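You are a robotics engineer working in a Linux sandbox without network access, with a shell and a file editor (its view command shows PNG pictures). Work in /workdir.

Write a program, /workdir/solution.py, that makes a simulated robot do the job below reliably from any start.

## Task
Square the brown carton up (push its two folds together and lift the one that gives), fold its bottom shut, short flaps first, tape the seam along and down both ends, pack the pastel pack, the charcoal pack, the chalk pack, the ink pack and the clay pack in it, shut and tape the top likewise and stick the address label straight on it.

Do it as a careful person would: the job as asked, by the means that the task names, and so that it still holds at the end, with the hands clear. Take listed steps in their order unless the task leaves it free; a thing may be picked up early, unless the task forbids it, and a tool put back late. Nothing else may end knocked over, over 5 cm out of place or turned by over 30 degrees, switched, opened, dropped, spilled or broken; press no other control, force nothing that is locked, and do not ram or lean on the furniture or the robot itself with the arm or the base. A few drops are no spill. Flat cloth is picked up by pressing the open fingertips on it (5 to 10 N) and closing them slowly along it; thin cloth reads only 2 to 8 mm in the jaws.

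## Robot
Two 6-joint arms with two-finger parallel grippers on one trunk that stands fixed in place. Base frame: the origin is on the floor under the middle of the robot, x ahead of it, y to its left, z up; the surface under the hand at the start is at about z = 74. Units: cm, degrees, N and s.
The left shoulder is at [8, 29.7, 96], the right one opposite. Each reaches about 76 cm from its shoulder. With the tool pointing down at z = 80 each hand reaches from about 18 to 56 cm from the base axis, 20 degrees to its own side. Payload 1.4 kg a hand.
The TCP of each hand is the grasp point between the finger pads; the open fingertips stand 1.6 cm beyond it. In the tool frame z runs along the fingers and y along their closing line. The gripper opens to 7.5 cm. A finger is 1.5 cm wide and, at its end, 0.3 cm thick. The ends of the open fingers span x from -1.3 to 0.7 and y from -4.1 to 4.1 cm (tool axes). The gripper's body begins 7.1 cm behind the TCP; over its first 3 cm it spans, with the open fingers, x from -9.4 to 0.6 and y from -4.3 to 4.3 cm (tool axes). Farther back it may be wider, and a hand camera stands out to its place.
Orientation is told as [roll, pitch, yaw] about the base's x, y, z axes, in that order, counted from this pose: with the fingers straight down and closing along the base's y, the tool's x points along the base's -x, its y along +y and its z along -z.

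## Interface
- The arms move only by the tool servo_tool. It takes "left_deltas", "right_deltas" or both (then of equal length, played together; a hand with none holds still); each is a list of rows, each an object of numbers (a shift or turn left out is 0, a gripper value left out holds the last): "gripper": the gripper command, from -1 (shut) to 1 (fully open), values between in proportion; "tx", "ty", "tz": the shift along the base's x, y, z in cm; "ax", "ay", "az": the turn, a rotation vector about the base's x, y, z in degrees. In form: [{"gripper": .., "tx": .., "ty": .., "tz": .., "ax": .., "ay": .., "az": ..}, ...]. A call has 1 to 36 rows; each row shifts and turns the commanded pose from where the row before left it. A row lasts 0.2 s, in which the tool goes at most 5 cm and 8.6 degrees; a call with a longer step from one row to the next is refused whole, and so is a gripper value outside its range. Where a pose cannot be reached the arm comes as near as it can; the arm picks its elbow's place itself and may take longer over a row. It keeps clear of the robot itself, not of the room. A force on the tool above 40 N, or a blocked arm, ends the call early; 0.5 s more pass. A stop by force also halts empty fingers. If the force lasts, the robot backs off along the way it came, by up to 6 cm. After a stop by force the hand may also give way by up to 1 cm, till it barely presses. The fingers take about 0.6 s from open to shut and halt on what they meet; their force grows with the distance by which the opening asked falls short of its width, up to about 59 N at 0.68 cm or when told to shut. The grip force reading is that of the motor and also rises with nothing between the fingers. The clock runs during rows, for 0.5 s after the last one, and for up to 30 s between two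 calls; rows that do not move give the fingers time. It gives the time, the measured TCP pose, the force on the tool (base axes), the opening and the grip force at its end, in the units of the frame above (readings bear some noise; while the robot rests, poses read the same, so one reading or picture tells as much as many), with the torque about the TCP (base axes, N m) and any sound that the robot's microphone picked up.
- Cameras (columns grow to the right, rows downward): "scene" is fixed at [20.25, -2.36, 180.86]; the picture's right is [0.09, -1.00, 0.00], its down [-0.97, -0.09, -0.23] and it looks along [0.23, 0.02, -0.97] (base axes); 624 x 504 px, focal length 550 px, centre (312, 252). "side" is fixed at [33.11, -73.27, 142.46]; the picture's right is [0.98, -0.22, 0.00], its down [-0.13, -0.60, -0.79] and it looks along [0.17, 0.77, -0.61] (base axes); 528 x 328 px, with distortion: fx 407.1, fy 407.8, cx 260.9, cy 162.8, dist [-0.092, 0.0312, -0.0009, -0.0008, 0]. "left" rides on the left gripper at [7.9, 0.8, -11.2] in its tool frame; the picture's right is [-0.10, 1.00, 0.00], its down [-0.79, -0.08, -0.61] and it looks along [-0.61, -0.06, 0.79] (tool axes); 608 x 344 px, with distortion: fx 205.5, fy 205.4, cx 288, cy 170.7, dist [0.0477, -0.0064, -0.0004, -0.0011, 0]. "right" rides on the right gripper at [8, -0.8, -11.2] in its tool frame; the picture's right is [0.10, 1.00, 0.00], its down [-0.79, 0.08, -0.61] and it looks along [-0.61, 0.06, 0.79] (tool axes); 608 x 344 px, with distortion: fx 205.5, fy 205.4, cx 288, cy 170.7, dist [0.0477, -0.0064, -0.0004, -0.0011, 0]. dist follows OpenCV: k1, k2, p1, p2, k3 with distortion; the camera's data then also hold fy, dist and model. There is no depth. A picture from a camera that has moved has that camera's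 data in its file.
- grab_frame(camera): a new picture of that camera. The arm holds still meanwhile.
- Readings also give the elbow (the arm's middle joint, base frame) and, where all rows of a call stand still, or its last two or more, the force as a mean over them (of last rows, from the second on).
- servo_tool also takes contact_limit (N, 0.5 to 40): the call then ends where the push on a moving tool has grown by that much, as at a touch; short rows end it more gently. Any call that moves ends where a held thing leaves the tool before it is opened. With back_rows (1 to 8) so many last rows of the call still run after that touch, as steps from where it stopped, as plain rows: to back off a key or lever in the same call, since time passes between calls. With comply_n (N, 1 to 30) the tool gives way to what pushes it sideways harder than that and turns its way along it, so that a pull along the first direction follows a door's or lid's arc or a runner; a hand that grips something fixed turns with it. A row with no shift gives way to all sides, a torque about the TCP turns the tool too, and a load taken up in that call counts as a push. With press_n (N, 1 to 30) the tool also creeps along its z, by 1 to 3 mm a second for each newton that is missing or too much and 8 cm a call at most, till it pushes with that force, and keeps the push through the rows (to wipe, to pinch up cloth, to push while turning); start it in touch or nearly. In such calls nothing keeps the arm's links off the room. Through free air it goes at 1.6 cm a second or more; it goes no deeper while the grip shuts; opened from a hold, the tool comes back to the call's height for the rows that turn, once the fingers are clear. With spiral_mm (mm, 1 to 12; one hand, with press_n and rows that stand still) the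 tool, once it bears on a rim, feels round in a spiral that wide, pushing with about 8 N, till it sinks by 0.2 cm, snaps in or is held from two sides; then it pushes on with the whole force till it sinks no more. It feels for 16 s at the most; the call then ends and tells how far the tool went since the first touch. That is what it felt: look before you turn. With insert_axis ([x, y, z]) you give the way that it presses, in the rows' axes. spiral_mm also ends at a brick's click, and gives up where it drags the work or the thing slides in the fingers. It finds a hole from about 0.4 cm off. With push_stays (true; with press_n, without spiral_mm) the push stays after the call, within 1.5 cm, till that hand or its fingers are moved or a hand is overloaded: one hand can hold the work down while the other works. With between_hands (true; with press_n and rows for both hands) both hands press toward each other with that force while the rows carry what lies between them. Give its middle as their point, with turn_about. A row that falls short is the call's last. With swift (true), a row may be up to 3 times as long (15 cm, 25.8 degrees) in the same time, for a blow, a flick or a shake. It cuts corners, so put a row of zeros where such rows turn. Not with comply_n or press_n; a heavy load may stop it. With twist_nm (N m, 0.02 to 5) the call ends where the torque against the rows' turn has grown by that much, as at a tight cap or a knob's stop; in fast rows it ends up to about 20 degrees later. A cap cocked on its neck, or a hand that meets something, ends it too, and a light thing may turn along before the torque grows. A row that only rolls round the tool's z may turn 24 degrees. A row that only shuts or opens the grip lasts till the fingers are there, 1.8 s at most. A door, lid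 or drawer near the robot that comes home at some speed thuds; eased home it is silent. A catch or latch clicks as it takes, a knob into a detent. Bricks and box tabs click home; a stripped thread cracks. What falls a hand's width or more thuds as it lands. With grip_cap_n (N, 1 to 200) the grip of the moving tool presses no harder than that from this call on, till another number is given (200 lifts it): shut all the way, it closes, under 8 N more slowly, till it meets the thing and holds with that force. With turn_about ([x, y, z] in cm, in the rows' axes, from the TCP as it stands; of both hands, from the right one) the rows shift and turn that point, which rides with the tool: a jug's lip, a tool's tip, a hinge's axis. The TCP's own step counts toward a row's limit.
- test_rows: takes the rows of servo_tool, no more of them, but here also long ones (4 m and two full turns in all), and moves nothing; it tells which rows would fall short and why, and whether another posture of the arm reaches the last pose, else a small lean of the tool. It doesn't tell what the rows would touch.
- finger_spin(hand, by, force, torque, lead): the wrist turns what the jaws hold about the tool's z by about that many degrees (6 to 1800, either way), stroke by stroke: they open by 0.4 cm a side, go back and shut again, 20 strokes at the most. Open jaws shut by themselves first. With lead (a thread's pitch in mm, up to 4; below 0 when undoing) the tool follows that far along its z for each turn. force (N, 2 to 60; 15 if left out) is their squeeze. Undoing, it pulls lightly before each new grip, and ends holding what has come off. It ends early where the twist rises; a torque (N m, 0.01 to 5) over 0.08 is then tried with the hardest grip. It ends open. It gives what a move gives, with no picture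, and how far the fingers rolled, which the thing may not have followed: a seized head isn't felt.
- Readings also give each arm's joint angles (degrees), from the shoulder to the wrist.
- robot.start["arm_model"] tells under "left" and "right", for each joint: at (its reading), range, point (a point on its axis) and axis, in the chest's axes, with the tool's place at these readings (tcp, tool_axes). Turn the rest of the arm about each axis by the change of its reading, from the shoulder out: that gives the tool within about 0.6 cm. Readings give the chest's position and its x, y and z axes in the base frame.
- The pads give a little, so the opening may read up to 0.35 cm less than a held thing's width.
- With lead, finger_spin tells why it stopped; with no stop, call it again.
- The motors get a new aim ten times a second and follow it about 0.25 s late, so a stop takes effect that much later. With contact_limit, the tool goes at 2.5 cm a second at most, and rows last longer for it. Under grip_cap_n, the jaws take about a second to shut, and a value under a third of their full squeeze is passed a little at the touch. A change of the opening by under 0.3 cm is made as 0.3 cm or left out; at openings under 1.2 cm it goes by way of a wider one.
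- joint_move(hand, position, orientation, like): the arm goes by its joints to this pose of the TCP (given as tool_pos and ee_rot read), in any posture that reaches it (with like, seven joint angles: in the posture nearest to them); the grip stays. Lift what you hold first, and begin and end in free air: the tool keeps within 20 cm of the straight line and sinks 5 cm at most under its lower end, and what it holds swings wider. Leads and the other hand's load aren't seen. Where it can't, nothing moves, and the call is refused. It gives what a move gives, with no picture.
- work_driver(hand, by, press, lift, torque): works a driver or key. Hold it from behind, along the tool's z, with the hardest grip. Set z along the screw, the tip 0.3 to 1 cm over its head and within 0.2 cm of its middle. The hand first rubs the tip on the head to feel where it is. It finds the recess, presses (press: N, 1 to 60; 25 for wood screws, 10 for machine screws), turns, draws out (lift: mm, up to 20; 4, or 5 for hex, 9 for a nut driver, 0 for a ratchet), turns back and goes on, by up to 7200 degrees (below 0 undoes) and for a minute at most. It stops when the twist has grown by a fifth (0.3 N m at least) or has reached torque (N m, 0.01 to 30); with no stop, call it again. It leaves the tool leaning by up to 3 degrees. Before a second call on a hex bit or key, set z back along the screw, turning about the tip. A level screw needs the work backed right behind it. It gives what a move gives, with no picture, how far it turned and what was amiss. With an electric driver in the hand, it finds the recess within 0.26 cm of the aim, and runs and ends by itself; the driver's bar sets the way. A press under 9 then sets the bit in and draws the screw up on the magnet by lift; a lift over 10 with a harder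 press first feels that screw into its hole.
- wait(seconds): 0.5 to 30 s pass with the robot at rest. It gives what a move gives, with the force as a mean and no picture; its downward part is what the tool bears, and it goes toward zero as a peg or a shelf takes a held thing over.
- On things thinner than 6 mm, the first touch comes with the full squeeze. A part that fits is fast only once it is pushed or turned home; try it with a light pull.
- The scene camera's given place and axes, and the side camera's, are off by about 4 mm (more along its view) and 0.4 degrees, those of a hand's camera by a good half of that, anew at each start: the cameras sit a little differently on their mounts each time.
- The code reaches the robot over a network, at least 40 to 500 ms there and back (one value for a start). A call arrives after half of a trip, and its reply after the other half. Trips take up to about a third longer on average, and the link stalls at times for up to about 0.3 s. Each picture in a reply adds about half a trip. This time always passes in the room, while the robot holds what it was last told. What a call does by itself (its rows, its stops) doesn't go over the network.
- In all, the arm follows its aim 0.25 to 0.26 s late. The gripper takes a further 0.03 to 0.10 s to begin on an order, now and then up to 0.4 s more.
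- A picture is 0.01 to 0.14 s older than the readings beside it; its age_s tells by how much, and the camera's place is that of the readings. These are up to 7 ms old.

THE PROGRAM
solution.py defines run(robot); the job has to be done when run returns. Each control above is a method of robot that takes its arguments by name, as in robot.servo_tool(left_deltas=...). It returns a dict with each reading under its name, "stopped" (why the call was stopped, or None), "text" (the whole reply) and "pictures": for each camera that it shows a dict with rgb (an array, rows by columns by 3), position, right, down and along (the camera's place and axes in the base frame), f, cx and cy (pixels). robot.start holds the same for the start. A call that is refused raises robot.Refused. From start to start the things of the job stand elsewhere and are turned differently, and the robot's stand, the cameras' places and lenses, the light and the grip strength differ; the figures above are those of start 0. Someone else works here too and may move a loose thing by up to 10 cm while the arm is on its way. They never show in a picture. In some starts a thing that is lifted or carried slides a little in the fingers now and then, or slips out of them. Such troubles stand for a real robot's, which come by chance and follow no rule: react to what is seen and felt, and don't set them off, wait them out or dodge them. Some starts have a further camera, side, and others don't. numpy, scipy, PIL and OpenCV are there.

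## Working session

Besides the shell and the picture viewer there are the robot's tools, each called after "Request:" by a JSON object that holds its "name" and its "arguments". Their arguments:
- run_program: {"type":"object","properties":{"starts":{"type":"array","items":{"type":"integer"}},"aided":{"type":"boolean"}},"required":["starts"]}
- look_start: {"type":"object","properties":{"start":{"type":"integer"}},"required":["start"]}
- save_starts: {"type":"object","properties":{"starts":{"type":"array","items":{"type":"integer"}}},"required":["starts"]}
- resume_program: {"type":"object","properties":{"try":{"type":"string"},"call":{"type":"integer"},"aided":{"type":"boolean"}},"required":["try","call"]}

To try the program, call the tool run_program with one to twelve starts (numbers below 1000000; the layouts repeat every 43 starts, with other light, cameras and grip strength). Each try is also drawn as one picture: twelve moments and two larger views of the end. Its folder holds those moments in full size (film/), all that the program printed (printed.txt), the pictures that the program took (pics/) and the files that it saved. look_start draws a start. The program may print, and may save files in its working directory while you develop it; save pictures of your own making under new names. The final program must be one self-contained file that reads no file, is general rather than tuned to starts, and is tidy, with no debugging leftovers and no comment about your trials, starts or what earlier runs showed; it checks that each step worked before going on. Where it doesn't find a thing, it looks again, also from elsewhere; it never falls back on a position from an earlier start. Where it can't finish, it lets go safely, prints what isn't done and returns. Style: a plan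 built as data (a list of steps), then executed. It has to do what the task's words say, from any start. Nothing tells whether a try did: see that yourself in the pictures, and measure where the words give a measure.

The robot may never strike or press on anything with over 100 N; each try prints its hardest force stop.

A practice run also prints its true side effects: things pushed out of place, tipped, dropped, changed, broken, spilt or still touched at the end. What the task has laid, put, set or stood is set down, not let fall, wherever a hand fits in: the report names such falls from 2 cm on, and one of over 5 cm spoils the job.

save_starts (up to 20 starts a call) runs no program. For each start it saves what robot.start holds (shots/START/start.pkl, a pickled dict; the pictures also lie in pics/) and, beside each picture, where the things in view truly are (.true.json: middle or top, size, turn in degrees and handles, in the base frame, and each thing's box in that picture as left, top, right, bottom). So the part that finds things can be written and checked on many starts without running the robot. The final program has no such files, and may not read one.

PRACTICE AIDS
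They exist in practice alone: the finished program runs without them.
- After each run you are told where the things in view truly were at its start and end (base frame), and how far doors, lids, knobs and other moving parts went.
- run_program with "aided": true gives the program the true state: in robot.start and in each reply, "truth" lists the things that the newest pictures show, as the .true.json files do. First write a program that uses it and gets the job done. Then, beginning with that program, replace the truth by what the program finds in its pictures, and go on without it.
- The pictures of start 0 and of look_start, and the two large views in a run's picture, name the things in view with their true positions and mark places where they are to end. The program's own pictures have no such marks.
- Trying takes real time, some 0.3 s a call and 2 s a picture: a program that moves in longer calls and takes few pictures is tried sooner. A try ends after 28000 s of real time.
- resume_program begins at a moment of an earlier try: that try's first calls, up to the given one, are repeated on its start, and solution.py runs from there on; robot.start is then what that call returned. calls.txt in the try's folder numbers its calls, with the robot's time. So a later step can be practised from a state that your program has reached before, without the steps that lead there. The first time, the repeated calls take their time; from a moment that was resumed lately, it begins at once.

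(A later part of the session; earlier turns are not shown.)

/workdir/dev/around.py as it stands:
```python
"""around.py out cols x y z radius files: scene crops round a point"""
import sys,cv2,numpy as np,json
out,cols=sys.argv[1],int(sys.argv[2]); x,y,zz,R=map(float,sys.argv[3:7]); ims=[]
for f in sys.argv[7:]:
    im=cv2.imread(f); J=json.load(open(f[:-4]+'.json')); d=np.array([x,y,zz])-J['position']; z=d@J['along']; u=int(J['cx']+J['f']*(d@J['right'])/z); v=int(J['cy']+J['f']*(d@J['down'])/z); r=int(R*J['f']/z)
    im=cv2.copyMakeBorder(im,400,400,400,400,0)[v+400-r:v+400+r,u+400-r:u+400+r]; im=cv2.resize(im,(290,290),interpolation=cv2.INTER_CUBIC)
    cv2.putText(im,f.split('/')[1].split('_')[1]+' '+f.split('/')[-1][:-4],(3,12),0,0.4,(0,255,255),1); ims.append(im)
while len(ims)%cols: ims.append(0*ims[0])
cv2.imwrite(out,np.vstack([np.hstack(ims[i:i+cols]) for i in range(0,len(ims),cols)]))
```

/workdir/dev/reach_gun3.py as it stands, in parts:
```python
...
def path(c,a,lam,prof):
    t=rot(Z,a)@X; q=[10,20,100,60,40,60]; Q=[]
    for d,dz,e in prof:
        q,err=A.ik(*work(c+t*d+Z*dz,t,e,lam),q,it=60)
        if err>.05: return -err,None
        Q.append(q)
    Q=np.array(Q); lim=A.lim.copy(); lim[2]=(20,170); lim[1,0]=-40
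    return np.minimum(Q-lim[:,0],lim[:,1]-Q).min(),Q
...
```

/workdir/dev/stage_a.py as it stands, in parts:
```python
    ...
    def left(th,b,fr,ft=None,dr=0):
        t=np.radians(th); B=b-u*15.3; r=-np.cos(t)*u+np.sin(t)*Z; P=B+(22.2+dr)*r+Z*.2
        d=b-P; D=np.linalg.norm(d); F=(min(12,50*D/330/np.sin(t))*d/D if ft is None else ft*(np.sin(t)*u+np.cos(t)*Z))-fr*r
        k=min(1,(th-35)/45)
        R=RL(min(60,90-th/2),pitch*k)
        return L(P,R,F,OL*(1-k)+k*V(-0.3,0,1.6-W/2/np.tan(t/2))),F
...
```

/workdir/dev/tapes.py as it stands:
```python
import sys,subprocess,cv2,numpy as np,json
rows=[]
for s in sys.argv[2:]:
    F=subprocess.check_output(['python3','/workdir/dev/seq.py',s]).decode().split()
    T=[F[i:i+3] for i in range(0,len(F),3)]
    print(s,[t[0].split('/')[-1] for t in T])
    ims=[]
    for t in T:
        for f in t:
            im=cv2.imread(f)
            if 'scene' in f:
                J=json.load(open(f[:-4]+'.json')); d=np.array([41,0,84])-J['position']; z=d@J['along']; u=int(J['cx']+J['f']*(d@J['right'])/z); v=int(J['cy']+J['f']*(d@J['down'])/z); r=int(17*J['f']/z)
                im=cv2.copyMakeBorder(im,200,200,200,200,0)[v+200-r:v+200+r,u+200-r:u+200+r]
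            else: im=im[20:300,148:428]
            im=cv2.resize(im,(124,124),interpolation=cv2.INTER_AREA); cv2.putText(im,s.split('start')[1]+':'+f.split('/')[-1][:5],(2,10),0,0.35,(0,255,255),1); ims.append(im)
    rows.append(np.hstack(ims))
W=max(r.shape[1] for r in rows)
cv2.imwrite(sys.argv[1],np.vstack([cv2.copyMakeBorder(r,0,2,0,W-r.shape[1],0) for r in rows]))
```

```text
truly, at the start (base frame, cm): brown carton middle [49.1, 4.9, 74.2], turned -101.0 degrees; pastel pack middle [39.6, 24.4, 75.2], turned -168.0 degrees; brown carton inside top [44.8, 5.8, 81.8], turned -101.0 degrees; charcoal pack middle [42.0, 35.9, 75.1], turned -57.0 degrees; chalk pack middle [70.7, 19.1, 75.4], turned 154.0 degrees; ink pack middle [55.3, 31.2, 76.0], turned 2.0 degrees; clay pack middle [71.8, -2.5, 75.2], turned 83.0 degrees; address label middle [81.6, -19.9, 81.5], turned -76.0 degrees; brown carton back bottom flap middle [37.5, -8.1, 75.1], turned to 0.0 degrees (shut 90.0, open 0.0); brown carton back wall middle [46.3, -9.8, 75.1], turned to 178.0 degrees (shut 90.0, open 0.0); brown carton front bottom flap middle [40.4, 6.6, 74.2], turned to 0.0 degrees (shut 90.0, open 0.0); brown carton left bottom flap middle [41.5, 10.0, 74.8], turned to 0.0 degrees (shut 90.0, open 0.0); brown carton back top flap middle [55.0, -11.5, 75.1], turned to 0.0 degrees (shut 90.0, open 0.0); brown carton left wall middle [49.8, 8.4, 74.8], turned to 2.0 degrees (shut 90.0, open 0.0); brown carton front top flap middle [57.9, 3.2, 74.2], turned to 0.0 degrees (shut 90.0, open 0.0); brown carton left top flap middle [58.1, 6.7, 74.8], turned to 0.0 degrees (shut 90.0, open 0.0)
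truly, at the end (base frame, cm): brown carton middle [33.9, 3.4, 79.2], turned 88.0 degrees; pastel pack middle [44.4, 3.4, 75.9], turned -179.0 degrees; brown carton inside top [41.6, 3.2, 74.8], turned 88.0 degrees; charcoal pack middle [38.0, 3.5, 75.8], turned 179.0 degrees; chalk pack middle [38.3, 3.3, 78.4], turned -91.0 degrees; ink pack middle [46.5, 2.9, 79.1], turned 178.0 degrees; clay pack middle [71.8, -2.5, 75.2], turned 83.0 degrees; address label middle [81.6, -19.9, 81.5], turned -76.0 degrees; brown carton front top flap middle [33.9, 3.4, 88.1], turned to -0.3 degrees (shut 90.0, open 0.0); brown carton right top flap middle [41.9, 14.6, 87.7], turned to -1.5 degrees (shut 90.0, open 0.0); brown carton right wall middle [41.9, 14.5, 79.2], turned to 89.0 degrees (shut 90.0, open 0.0); brown carton front bottom flap middle [37.7, 3.3, 74.2], turned to 90.3 degrees (shut 90.0, open 0.0); brown carton left top flap middle [41.3, -8.0, 87.7], turned to -1.4 degrees (shut 90.0, open 0.0); brown carton right bottom flap middle [41.9, 10.7, 74.6], turned to 90.0 degrees (shut 90.0, open 0.0); brown carton left wall middle [41.3, -7.9, 79.2], turned to 89.0 degrees (shut 90.0, open 0.0); brown carton back top flap middle [49.4, 3.2, 88.1], turned to -1.4 degrees (shut 90.0, open 0.0)
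truly, parts that move: brown carton back bottom flap turns from 90 (shut) to 0 (open) degrees: 0 at the start, -0.7 to 90.8 on the way, 90.3 at the end; brown carton back wall turns from 90 (shut) to 0 (open) degrees: 178 at the start, 45 to 178 on the way, 91 at the end; brown carton front bottom flap turns from 90 (shut) to 0 (open) degrees: 0 at the start, -13.2 to 90.7 on the way, 90.3 at the end; brown carton left bottom flap turns from 90 (shut) to 0 (open) degrees: 0 at the start, 0 to 156.4 on the way, 90 at the end; brown carton back top flap turns from 90 (shut) to 0 (open) degrees: 0 at the start, -4.6 to 1.9 on the way, -1.4 at the end; brown carton left wall turns from 90 (shut) to 0 (open) degrees: 2 at the start, 2 to 135 on the way, 89 at the end; brown carton front top flap turns from 90 (shut) to 0 (open) degrees: 0 at the start, -0.3 to 2 on the way, -0.3 at the end; brown carton left top flap turns from 90 (shut) to 0 (open) degrees: 0 at the start, -1.4 to 0.2 on the way, -1.4 at the end
Could not pack the clay pack: the clay pack cannot be reached
Could not pack the clay pack: the clay pack cannot be reached
Could not pack the clay pack: the clay pack cannot be reached
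Could not pack the clay pack: the clay pack cannot be reached
Could not pack the clay pack: the clay pack cannot be reached
Could not pack the clay pack: the clay pack cannot be reached
Not done: pack the clay pack; fold the top's right short flap; fold the top's left short flap; fold the top's far long flap; fold the top's near long flap; tape the top; lay the gun down again; check the top's tape; take the label; lay the label on; press the label down

start 170: the program ran to its end; ended at 1432 s after 820 calls; force stops 0; side effects: none; picture: runs/160_start170/film.png
truly, at the start (base frame, cm): brown carton middle [44.5, 4.0, 74.2], turned -104.0 degrees; pastel pack middle [30.4, 23.1, 75.2], turned -98.0 degrees; brown carton inside top [40.2, 5.1, 81.8], turned -104.0 degrees; charcoal pack middle [32.6, 34.3, 75.1], turned 43.0 degrees; chalk pack middle [58.8, 20.6, 75.4], turned -138.0 degrees; ink pack middle [46.2, 23.2, 76.0], turned 6.0 degrees; clay pack middle [62.3, 1.9, 75.2], turned 87.0 degrees; address label middle [75.5, -19.0, 81.5], turned -94.0 degrees; brown carton back bottom flap middle [32.2, -8.3, 75.1], turned to 0.0 degrees (shut 90.0, open 0.0); brown carton right bottom flap middle [31.8, -11.8, 74.4], turned to -0.0 degrees (shut 90.0, open 0.0); brown carton back wall middle [40.8, -10.5, 75.1], turned to 178.0 degrees (shut 90.0, open 0.0); brown carton right wall middle [40.0, -14.0, 74.4], turned to 2.0 degrees (shut 90.0, open 0.0); brown carton left bottom flap middle [37.2, 9.5, 74.8], turned to 0.0 degrees (shut 90.0, open 0.0); brown carton front bottom flap middle [35.9, 6.2, 74.2], turned to 0.0 degrees (shut 90.0, open 0.0); brown carton back top flap middle [49.5, -12.7, 75.1], turned to 0.0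 degrees (shut 90.0, open 0.0); brown carton right top flap middle [48.2, -16.0, 74.4], turned to -0.0 degrees (shut 90.0, open 0.0)
truly, at the end (base frame, cm): brown carton middle [32.8, -0.2, 79.2], turned 81.0 degrees; pastel pack middle [43.5, -1.3, 75.9], turned 171.0 degrees; brown carton inside top [40.3, -1.4, 74.8], turned 81.0 degrees; chalk pack middle [37.1, -0.8, 78.4], turned -98.0 degrees; ink pack middle [44.3, -2.1, 79.1], turned 171.0 degrees; clay pack middle [36.5, -0.8, 81.0], turned 79.0 degrees; address label middle [37.3, -0.6, 84.5], turned -9.0 degrees; brown carton front top flap middle [36.5, -0.8, 84.3], turned to 90.4 degrees (shut 90.0, open 0.0); brown carton right top flap middle [41.7, 6.2, 83.6], turned to 94.6 degrees (shut 90.0, open 0.0); brown carton left top flap middle [39.1, -8.4, 83.3], turned to 99.3 degrees (shut 90.0, open 0.0); brown carton front bottom flap middle [36.5, -0.8, 74.2], turned to 90.0 degrees (shut 90.0, open 0.0); brown carton right wall middle [42.2, 10.0, 79.2], turned to 87.4 degrees (shut 90.0, open 0.0); brown carton back top flap middle [44.2, -1.3, 84.3], turned to 90.3 degrees (shut 90.0, open 0.0); brown carton right bottom flap middle [41.7, 6.2, 74.5], turned to 89.7 degrees (shut 90.0, open 0.0); brown carton left wall middle [38.6, -12.1, 79.2], turned to 87.4 degrees (shut 90.0, open 0.0); brown carton left bottom flap middle [39.1, -8.3, 74.5], turned to 89.7 degrees (shut 90.0, open 0.0)
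truly, parts that move: brown carton back bottom flap turns from 90 (shut) to 0 (open) degrees: 0 at the start, -1.8 to 90.5 on the way, 90 at the end; brown carton right bottom flap turns from 90 (shut) to 0 (open) degrees: -0 at the start, -1.8 to 166.5 on the way, 89.7 at the end; brown carton back wall turns from 90 (shut) to 0 (open) degrees: 178 at the start, 45 to 178 on the way, 92.6 at the end; brown carton right wall turns from 90 (shut) to 0 (open) degrees: 2 at the start, 2 to 107.6 on the way, 87.4 at the end; brown carton left bottom flap turns from 90 (shut) to 0 (open) degrees: 0 at the start, 0 to 166.9 on the way, 89.7 at the end; brown carton front bottom flap turns from 90 (shut) to 0 (open) degrees: 0 at the start, -14.3 to 90.7 on the way, 90 at the end; brown carton back top flap turns from 90 (shut) to 0 (open) degrees: 0 at the start, -1.9 to 90.5 on the way, 90.3 at the end; brown carton right top flap turns from 90 (shut) to 0 (open) degrees: -0 at the start, -1.4 to 161.1 on the way, 94.6 at the end
The carton is packed, taped and labelled.

start 171: the program ran to its end; ended at 1417 s after 837 calls; force stops 0; side effects: none; picture: runs/160_start171/film.png
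truly, at the start (base frame, cm): brown carton middle [40.5, 5.5, 74.2], turned -90.0 degrees; pastel pack middle [36.3, 25.0, 75.2], turned -20.0 degrees; brown carton inside top [36.0, 5.5, 81.8], turned -90.0 degrees; charcoal pack middle [56.8, 38.9, 75.1], turned -94.0 degrees; chalk pack middle [56.0, 21.2, 75.4], turned 121.0 degrees; ink pack middle [50.0, 30.9, 76.0], turned 44.0 degrees; clay pack middle [58.3, 11.4, 75.2], turned 160.0 degrees; address label middle [64.5, -21.0, 81.5], turned -90.0 degrees; brown carton back bottom flap middle [31.6, -9.5, 75.1], turned to 0.0 degrees (shut 90.0, open 0.0); brown carton right bottom flap middle [32.0, -13.0, 74.4], turned to -0.0 degrees (shut 90.0, open 0.0); brown carton front bottom flap middle [31.6, 5.5, 74.2], turned to 0.0 degrees (shut 90.0, open 0.0); brown carton back wall middle [40.5, -9.5, 75.1], turned to 178.0 degrees (shut 90.0, open 0.0); brown carton left bottom flap middle [32.0, 9.0, 74.8], turned to 0.0 degrees (shut 90.0, open 0.0); brown carton right wall middle [40.5, -13.0, 74.4], turned to 2.0 degrees (shut 90.0, open 0.0); brown carton left wall middle [40.5, 9.0, 74.8], turned to 2.0 degrees (shut 90.0, open 0.0); brown carton back top flap middle [49.4, -9.5, 75.1], turned to 0.0 degrees (shut 90.0, open 0.0)
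truly, at the end (base frame, cm): brown carton middle [33.3, 0.6, 79.2], turned 81.0 degrees; brown carton inside top [40.9, -0.7, 74.8], turned 81.0 degrees; charcoal pack middle [37.5, 0.7, 75.8], turned 172.0 degrees; chalk pack middle [37.7, 0.1, 78.4], turned 82.0 degrees; ink pack middle [44.7, -1.6, 79.1], turned -9.0 degrees; clay pack middle [37.0, 0.3, 81.0], turned -99.0 degrees; address label middle [38.7, -0.2, 84.5], turned -10.0 degrees; brown carton front top flap middle [37.1, 0.0, 84.3], turned to 90.7 degrees (shut 90.0, open 0.0); brown carton right top flap middle [42.1, 6.6, 83.5], turned to 96.2 degrees (shut 90.0, open 0.0); brown carton right wall middle [42.7, 10.3, 79.2], turned to 90.3 degrees (shut 90.0, open 0.0); brown carton left top flap middle [39.7, -8.0, 83.5], turned to 96.5 degrees (shut 90.0, open 0.0); brown carton front bottom flap middle [37.1, 0.0, 74.2], turned to 90.0 degrees (shut 90.0, open 0.0); brown carton back top flap middle [44.7, -1.4, 84.3], turned to 90.7 degrees (shut 90.0, open 0.0); brown carton right bottom flap middle [42.1, 6.6, 74.5], turned to 89.7 degrees (shut 90.0, open 0.0); brown carton left wall middle [39.1, -11.8, 79.2], turned to 90.3 degrees (shut 90.0, open 0.0); brown carton left bottom flap middle [39.7, -8.0, 74.5], turned to 89.7 degrees (shut 90.0, open 0.0)
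truly, parts that move: brown carton back bottom flap turns from 90 (shut) to 0 (open) degrees: 0 at the start, -0.7 to 90.8 on the way, 90 at the end; brown carton right bottom flap turns from 90 (shut) to 0 (open) degrees: -0 at the start, -1.2 to 157.4 on the way, 89.7 at the end; brown carton front bottom flap turns from 90 (shut) to 0 (open) degrees: 0 at the start, -13.6 to 90.8 on the way, 90 at the end; brown carton back wall turns from 90 (shut) to 0 (open) degrees: 178 at the start, 45 to 178 on the way, 89.7 at the end; brown carton left bottom flap turns from 90 (shut) to 0 (open) degrees: 0 at the start, 0 to 168.4 on the way, 89.7 at the end; brown carton right wall turns from 90 (shut) to 0 (open) degrees: 2 at the start, 2 to 100.6 on the way, 90.3 at the end; brown carton left wall turns from 90 (shut) to 0 (open) degrees: 2 at the start, 2 to 135 on the way, 90.3 at the end; brown carton back top flap turns from 90 (shut) to 0 (open) degrees: 0 at the start, -1.9 to 90.9 on the way, 90.7 at the end
Could not turn it over: its taped end faces backward
The carton is packed, taped and labelled.

start 172: the program ran to its end; ended at 1449 s after 791 calls; force stops 0; side effects: none; picture: runs/160_start172/film.png
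truly, at the start (base frame, cm): brown carton middle [40.0, 3.1, 74.2], turned -71.0 degrees; pastel pack middle [39.6, 21.7, 75.2], turned 4.0 degrees; brown carton inside top [35.7, 1.7, 81.8], turned -71.0 degrees; charcoal pack middle [43.1, 32.8, 75.1], turned -98.0 degrees; chalk pack middle [54.8, 28.4, 75.4], turned 76.0 degrees; ink pack middle [65.8, 21.6, 76.0], turned -104.0 degrees; clay pack middle [65.0, 12.6, 75.2], turned 78.0 degrees; address label middle [71.5, -22.8, 81.5], turned -119.0 degrees; brown carton front bottom flap middle [31.5, 0.2, 74.2], turned to 0.0 degrees (shut 90.0, open 0.0); brown carton left bottom flap middle [30.8, 3.7, 74.8], turned to 0.0 degrees (shut 90.0, open 0.0); brown carton back bottom flap middle [36.4, -14.0, 75.1], turned to 0.0 degrees (shut 90.0, open 0.0); brown carton left wall middle [38.8, 6.4, 74.8], turned to 2.0 degrees (shut 90.0, open 0.0); brown carton back wall middle [44.8, -11.1, 75.1], turned to 178.0 degrees (shut 90.0, open 0.0); brown carton left top flap middle [46.9, 9.2, 74.8], turned to 0.0 degrees (shut 90.0, open 0.0); brown carton front top flap middle [48.4, 6.0, 74.2], turned to 0.0 degrees (shut 90.0, open 0.0); brown carton back top flap middle [53.2, -8.2, 75.1], turned to 0.0 degrees (shut 90.0, open 0.0)
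truly, at the end (base frame, cm): brown carton middle [33.6, 0.3, 79.2], turned 78.0 degrees; pastel pack middle [43.7, -2.0, 75.9], turned -11.0 degrees; brown carton inside top [41.1, -1.3, 74.8], turned 78.0 degrees; charcoal pack middle [37.7, -0.6, 75.8], turned 168.0 degrees; chalk pack middle [37.9, -0.2, 78.4], turned 78.0 degrees; ink pack middle [45.0, -1.7, 79.1], turned 170.0 degrees; clay pack middle [37.4, 0.0, 81.0], turned 78.0 degrees; address label middle [38.5, -0.8, 84.5], turned -12.0 degrees; brown carton front top flap middle [37.4, -0.5, 84.3], turned to 90.4 degrees (shut 90.0, open 0.0); brown carton right top flap middle [42.8, 6.1, 83.3], turned to 99.0 degrees (shut 90.0, open 0.0); brown carton left top flap middle [39.6, -8.3, 83.7], turned to 92.9 degrees (shut 90.0, open 0.0); brown carton front bottom flap middle [37.4, -0.5, 74.2], turned to 90.0 degrees (shut 90.0, open 0.0); brown carton right wall middle [43.5, 9.8, 79.2], turned to 88.1 degrees (shut 90.0, open 0.0); brown carton back top flap middle [45.0, -1.7, 84.3], turned to 90.5 degrees (shut 90.0, open 0.0); brown carton right bottom flap middle [42.8, 6.1, 74.5], turned to 89.7 degrees (shut 90.0, open 0.0); brown carton left wall middle [38.9, -12.0, 79.2], turned to 88.1 degrees (shut 90.0, open 0.0)
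truly, parts that move: brown carton front bottom flap turns from 90 (shut) to 0 (open) degrees: 0 at the start, -14.3 to 90.6 on the way, 90 at the end; brown carton left bottom flap turns from 90 (shut) to 0 (open) degrees: 0 at the start, 0 to 167.2 on the way, 89.7 at the end; brown carton back bottom flap turns from 90 (shut) to 0 (open) degrees: 0 at the start, -1.5 to 90.7 on the way, 90 at the end; brown carton left wall turns from 90 (shut) to 0 (open) degrees: 2 at the start, 2 to 135 on the way, 88.1 at the end; brown carton back wall turns from 90 (shut) to 0 (open) degrees: 178 at the start, 45 to 178 on the way, 91.9 at the end; brown carton left top flap turns from 90 (shut) to 0 (open) degrees: 0 at the start, -1.4 to 158 on the way, 92.9 at the end; brown carton front top flap turns from 90 (shut) to 0 (open) degrees: 0 at the start, -1 to 90.5 on the way, 90.4 at the end; brown carton back top flap turns from 90 (shut) to 0 (open) degrees: 0 at the start, -1.5 to 90.7 on the way, 90.5 at the end
The carton is packed, taped and labelled.
```

```bash
cd /workdir; cmp solution.py runs/160_start172/solution.py && echo same; python3 dev/tapes.py v/m.png 160_start{155,162,163,164,165,167,168,170,171,172}; python3 dev/tapes.py v/m2.png 160_start166; grep -n "def check_tape" -B48 -A28 parts/p7_tape.py | cut -d- -f2-
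```

```text
same
160_start155 ['363_left.png', '384_left.png', '776_left.png']
160_start162 ['335_left.png', '356_left.png', '734_left.png']
160_start163 ['344_left.png', '365_left.png', '730_left.png']
160_start164 ['368_left.png', '389_left.png', '816_left.png']
160_start165 ['355_left.png', '376_left.png', '781_left.png']
160_start167 ['344_left.png', '365_left.png', '740_left.png']
160_start168 ['339_left.png', '360_left.png', '818_left.png']
160_start170 ['384_left.png', '405_left.png', '770_left.png']
160_start171 ['334_left.png', '355_left.png', '395_left.png', '788_left.png']
160_start172 ['345_left.png', '366_left.png', '741_left.png']
160_start166 ['394_left.png', '539_left.png', '687_left.png', '833_left.png', '975_left.png', '1116_left.png', '1144_left.png', '1562_left.png', '1710_left.png', '1873_left.png', '2020_left.png', '2170_left.png', '2319_left.png']
        if roller.go((edge + 0.9, level + up, 38, -force))[1] > level - 0.8:
            raise Failed("the roller slipped back over the edge")
    roller.go((edge + 0.9, -5.5, 55, -7))
    roller.go((edge + 2.5, -5, 57))
    dbg(job, "cut", "truth")
    job.line("left", anchor_pose(job, 0), anchor_pose(job, 3, 7.5), speed=2)
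    dbg(job, "anchor off", "truth")
    job.travel("left", ASIDE)
    dbg(job, "aside", "truth")
    roller.go((edge + 3, 7, 55), (edge - 2, 11, 52), speed=2)
    dbg(job, "gun off", "truth")


def tape(job):
    if "gun" in job.lost or len(job.places["gun"]) > 3:
        rest_gun(job)
    steer(job, TAPING_YAW + 2)
    fetch_gun(job, REVERSED)
    job.find("carton")
    hold_seam(job)
    flaps, job.flaps = job.flaps, dict.fromkeys(FLAPS, 90)
    job.note("carton", job.places["carton"])
    job.moved("carton")
    roller = Roller(job)
    try:
        tape_up_first_end(job, roller)
    except Failed:
        job.flaps = flaps
        raise
    tape_down_second_end(job, roller)


def contrast(view, centre, along, across):
    """How much more orange, and how much glossier, a spot is than the card on both sides of it."""
    tones = [view.tone(centre + aside * across, along, across) for aside in (0, -5, 5)]
    red, _, blue = tones[0] - (tones[1] + tones[2]) / 2
    return red - blue, red


def tape_leg(job, hand):
    """The contrasts down a hand's end of the carton, seen with that hand's camera."""
    place = job.places["carton"]
    along, across = axes(place)
    view, edge = end_view(job, hand, job.crease + 2, 56, 4), at_height(place, job.crease + LID) + SIDE[hand] * HALF_LONG * along
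    dbg(job, hand, vec(*[100 * max(contrast(view, edge - down * Z, Z, across)) for down in range(1, 10)]).round())
    return vec(*[contrast(view, edge - down * Z, Z, across) for down in (1.5, 2.6, 3.7)])


423:def check_tape(job, yaw):
    """Turns the carton to the hands, and looks down both its ends and along the seam."""
    steer(job, yaw)
    bare = {f"{hand} end": tape_leg(job, hand).max(1) < LEG_CONTRAST for hand in SIDE}
    view, (along, across), top = job.view(), axes(job.places["carton"]), at_height(job.places["carton"], job.crease + LID)
    bare["seam"] = np.max([contrast(view, top + s * along, along, across) for s in range(-9, 10, 2)], 1) < SEAM_CONTRAST
    dbg(job, "tape", 100 * np.max([contrast(view, top + s * along, along, across) for s in range(-9, 10, 2)], 1))
    if bare["seam"].sum() > 6:
        job.flaps.update(near=53, far=53)
    for name, spots in bare.items():
        if spots.any():
            raise Failed(f"the tape does not cover the {name}", back=2)
```

View /workdir/v/m.png

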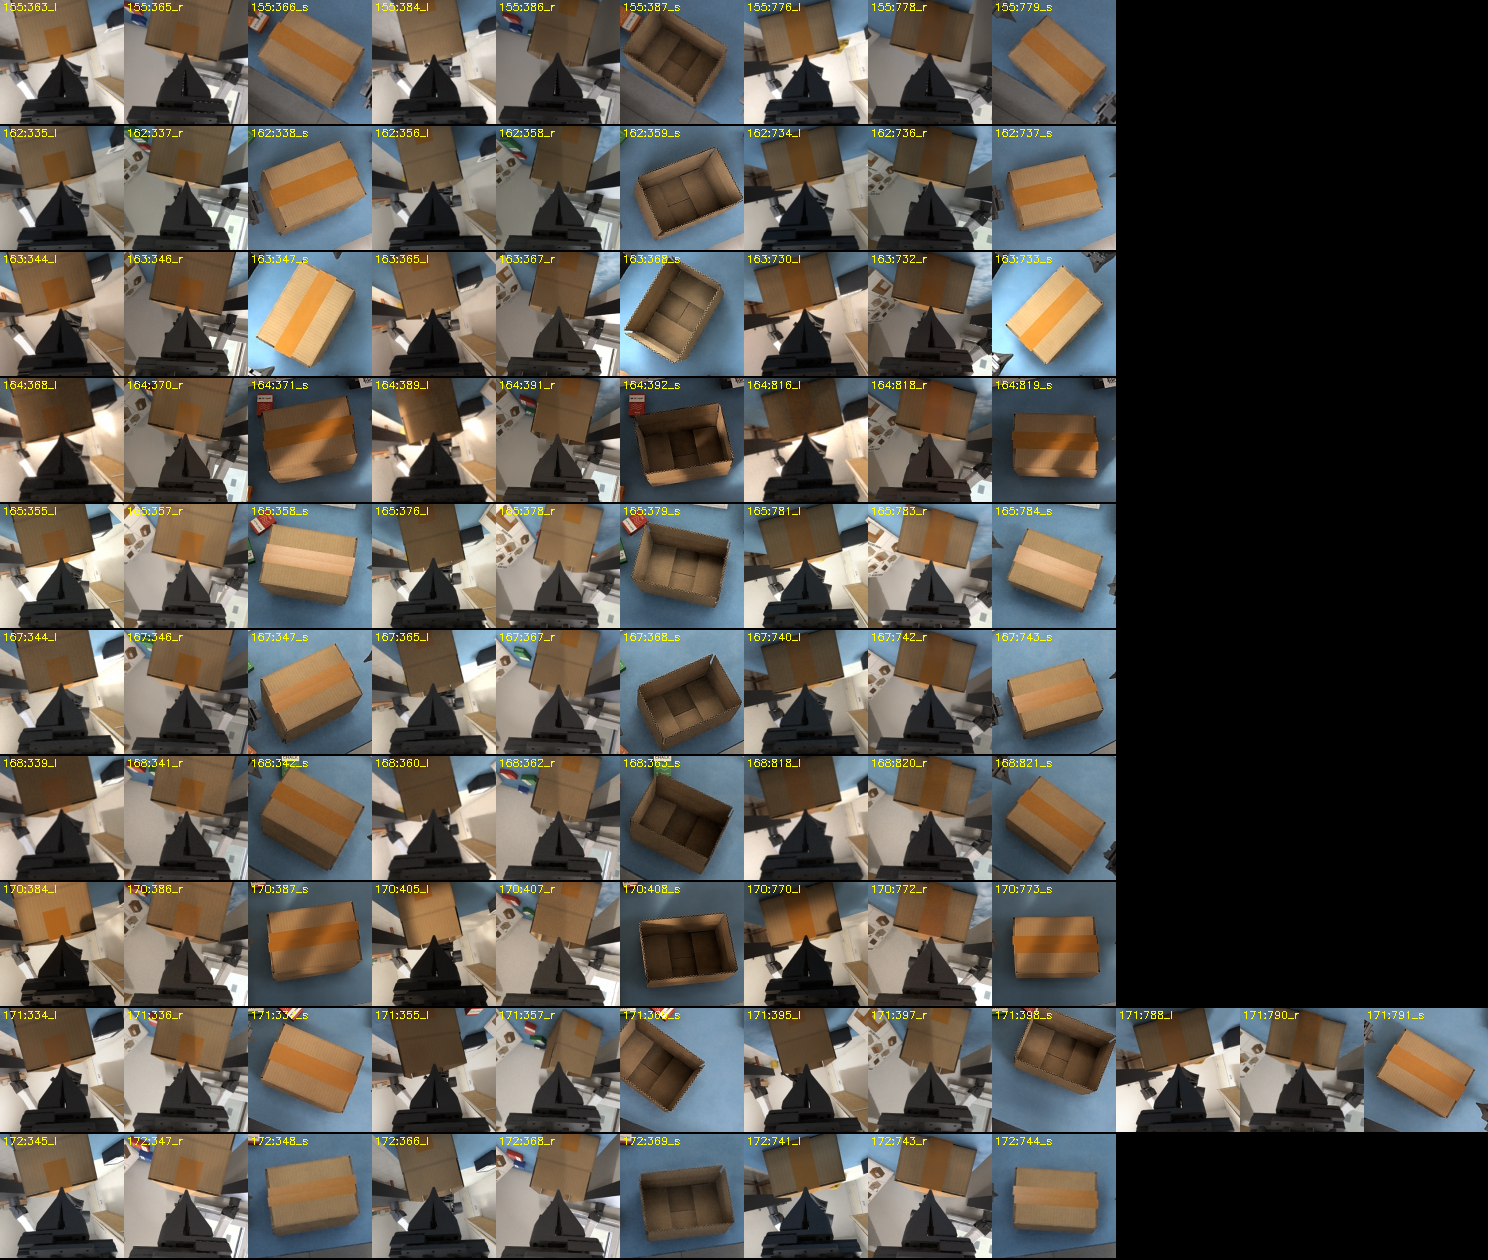

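View /workdir/runs/160_start166/film.png

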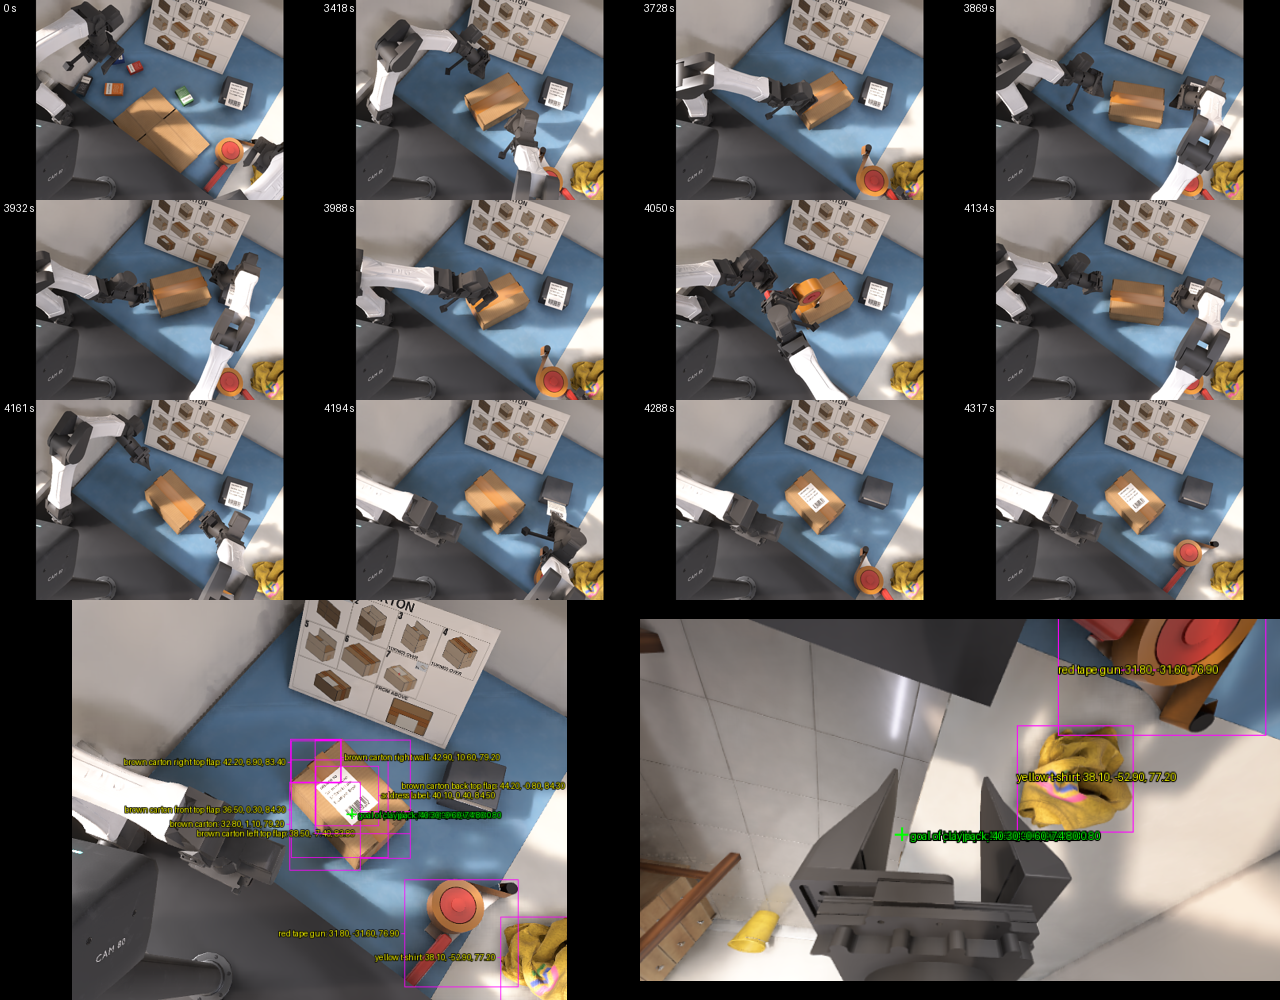

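```bash
cd /workdir; F=$(python3 - <<'E'
import glob,os
n=lambda f:int(os.path.basename(f).split('_')[0])
for s in (162,163,170,171):
    L=sorted(glob.glob('runs/160_start%d/pics/*.png'%s),key=n); left=[f for f in L if f.endswith('left.png')]
    a=max(zip(left,left[1:]),key=lambda p:(n(p[1])-n(p[0]))*(n(p[0])>400))[0]
    print([f for f in L if n(f)>n(a) and 'scene' in f][1])
print(sorted(glob.glob('runs/160_start169/pics/*scene.png'),key=n)[-1])
E
); python3 dev/around.py v/m3.png 5 48 2 80 30 $F
```

```text
(no output)
```

View /workdir/v/m2.png

```text
read_image /workdir/v/m2.png failed: ret.returncode=1, ret.stderr=b'convert: the picture is 4836x126 pixels; each side may be at most 4096\n'
```

View /workdir/v/m3.png

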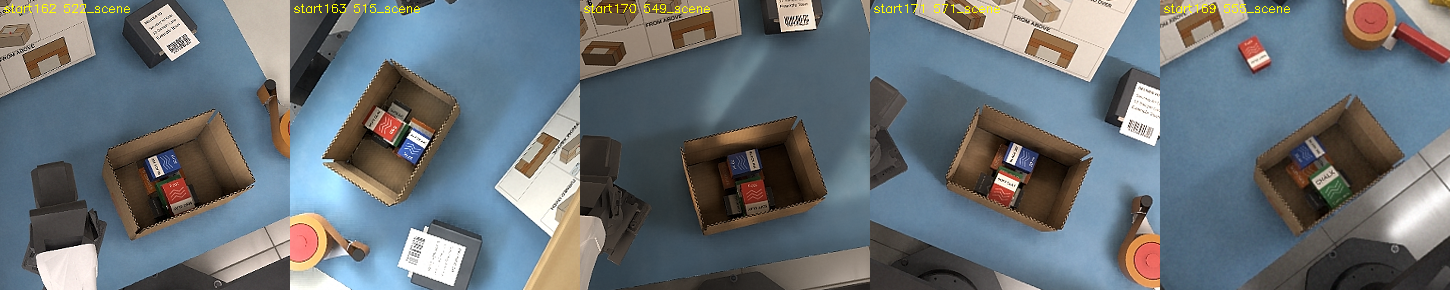

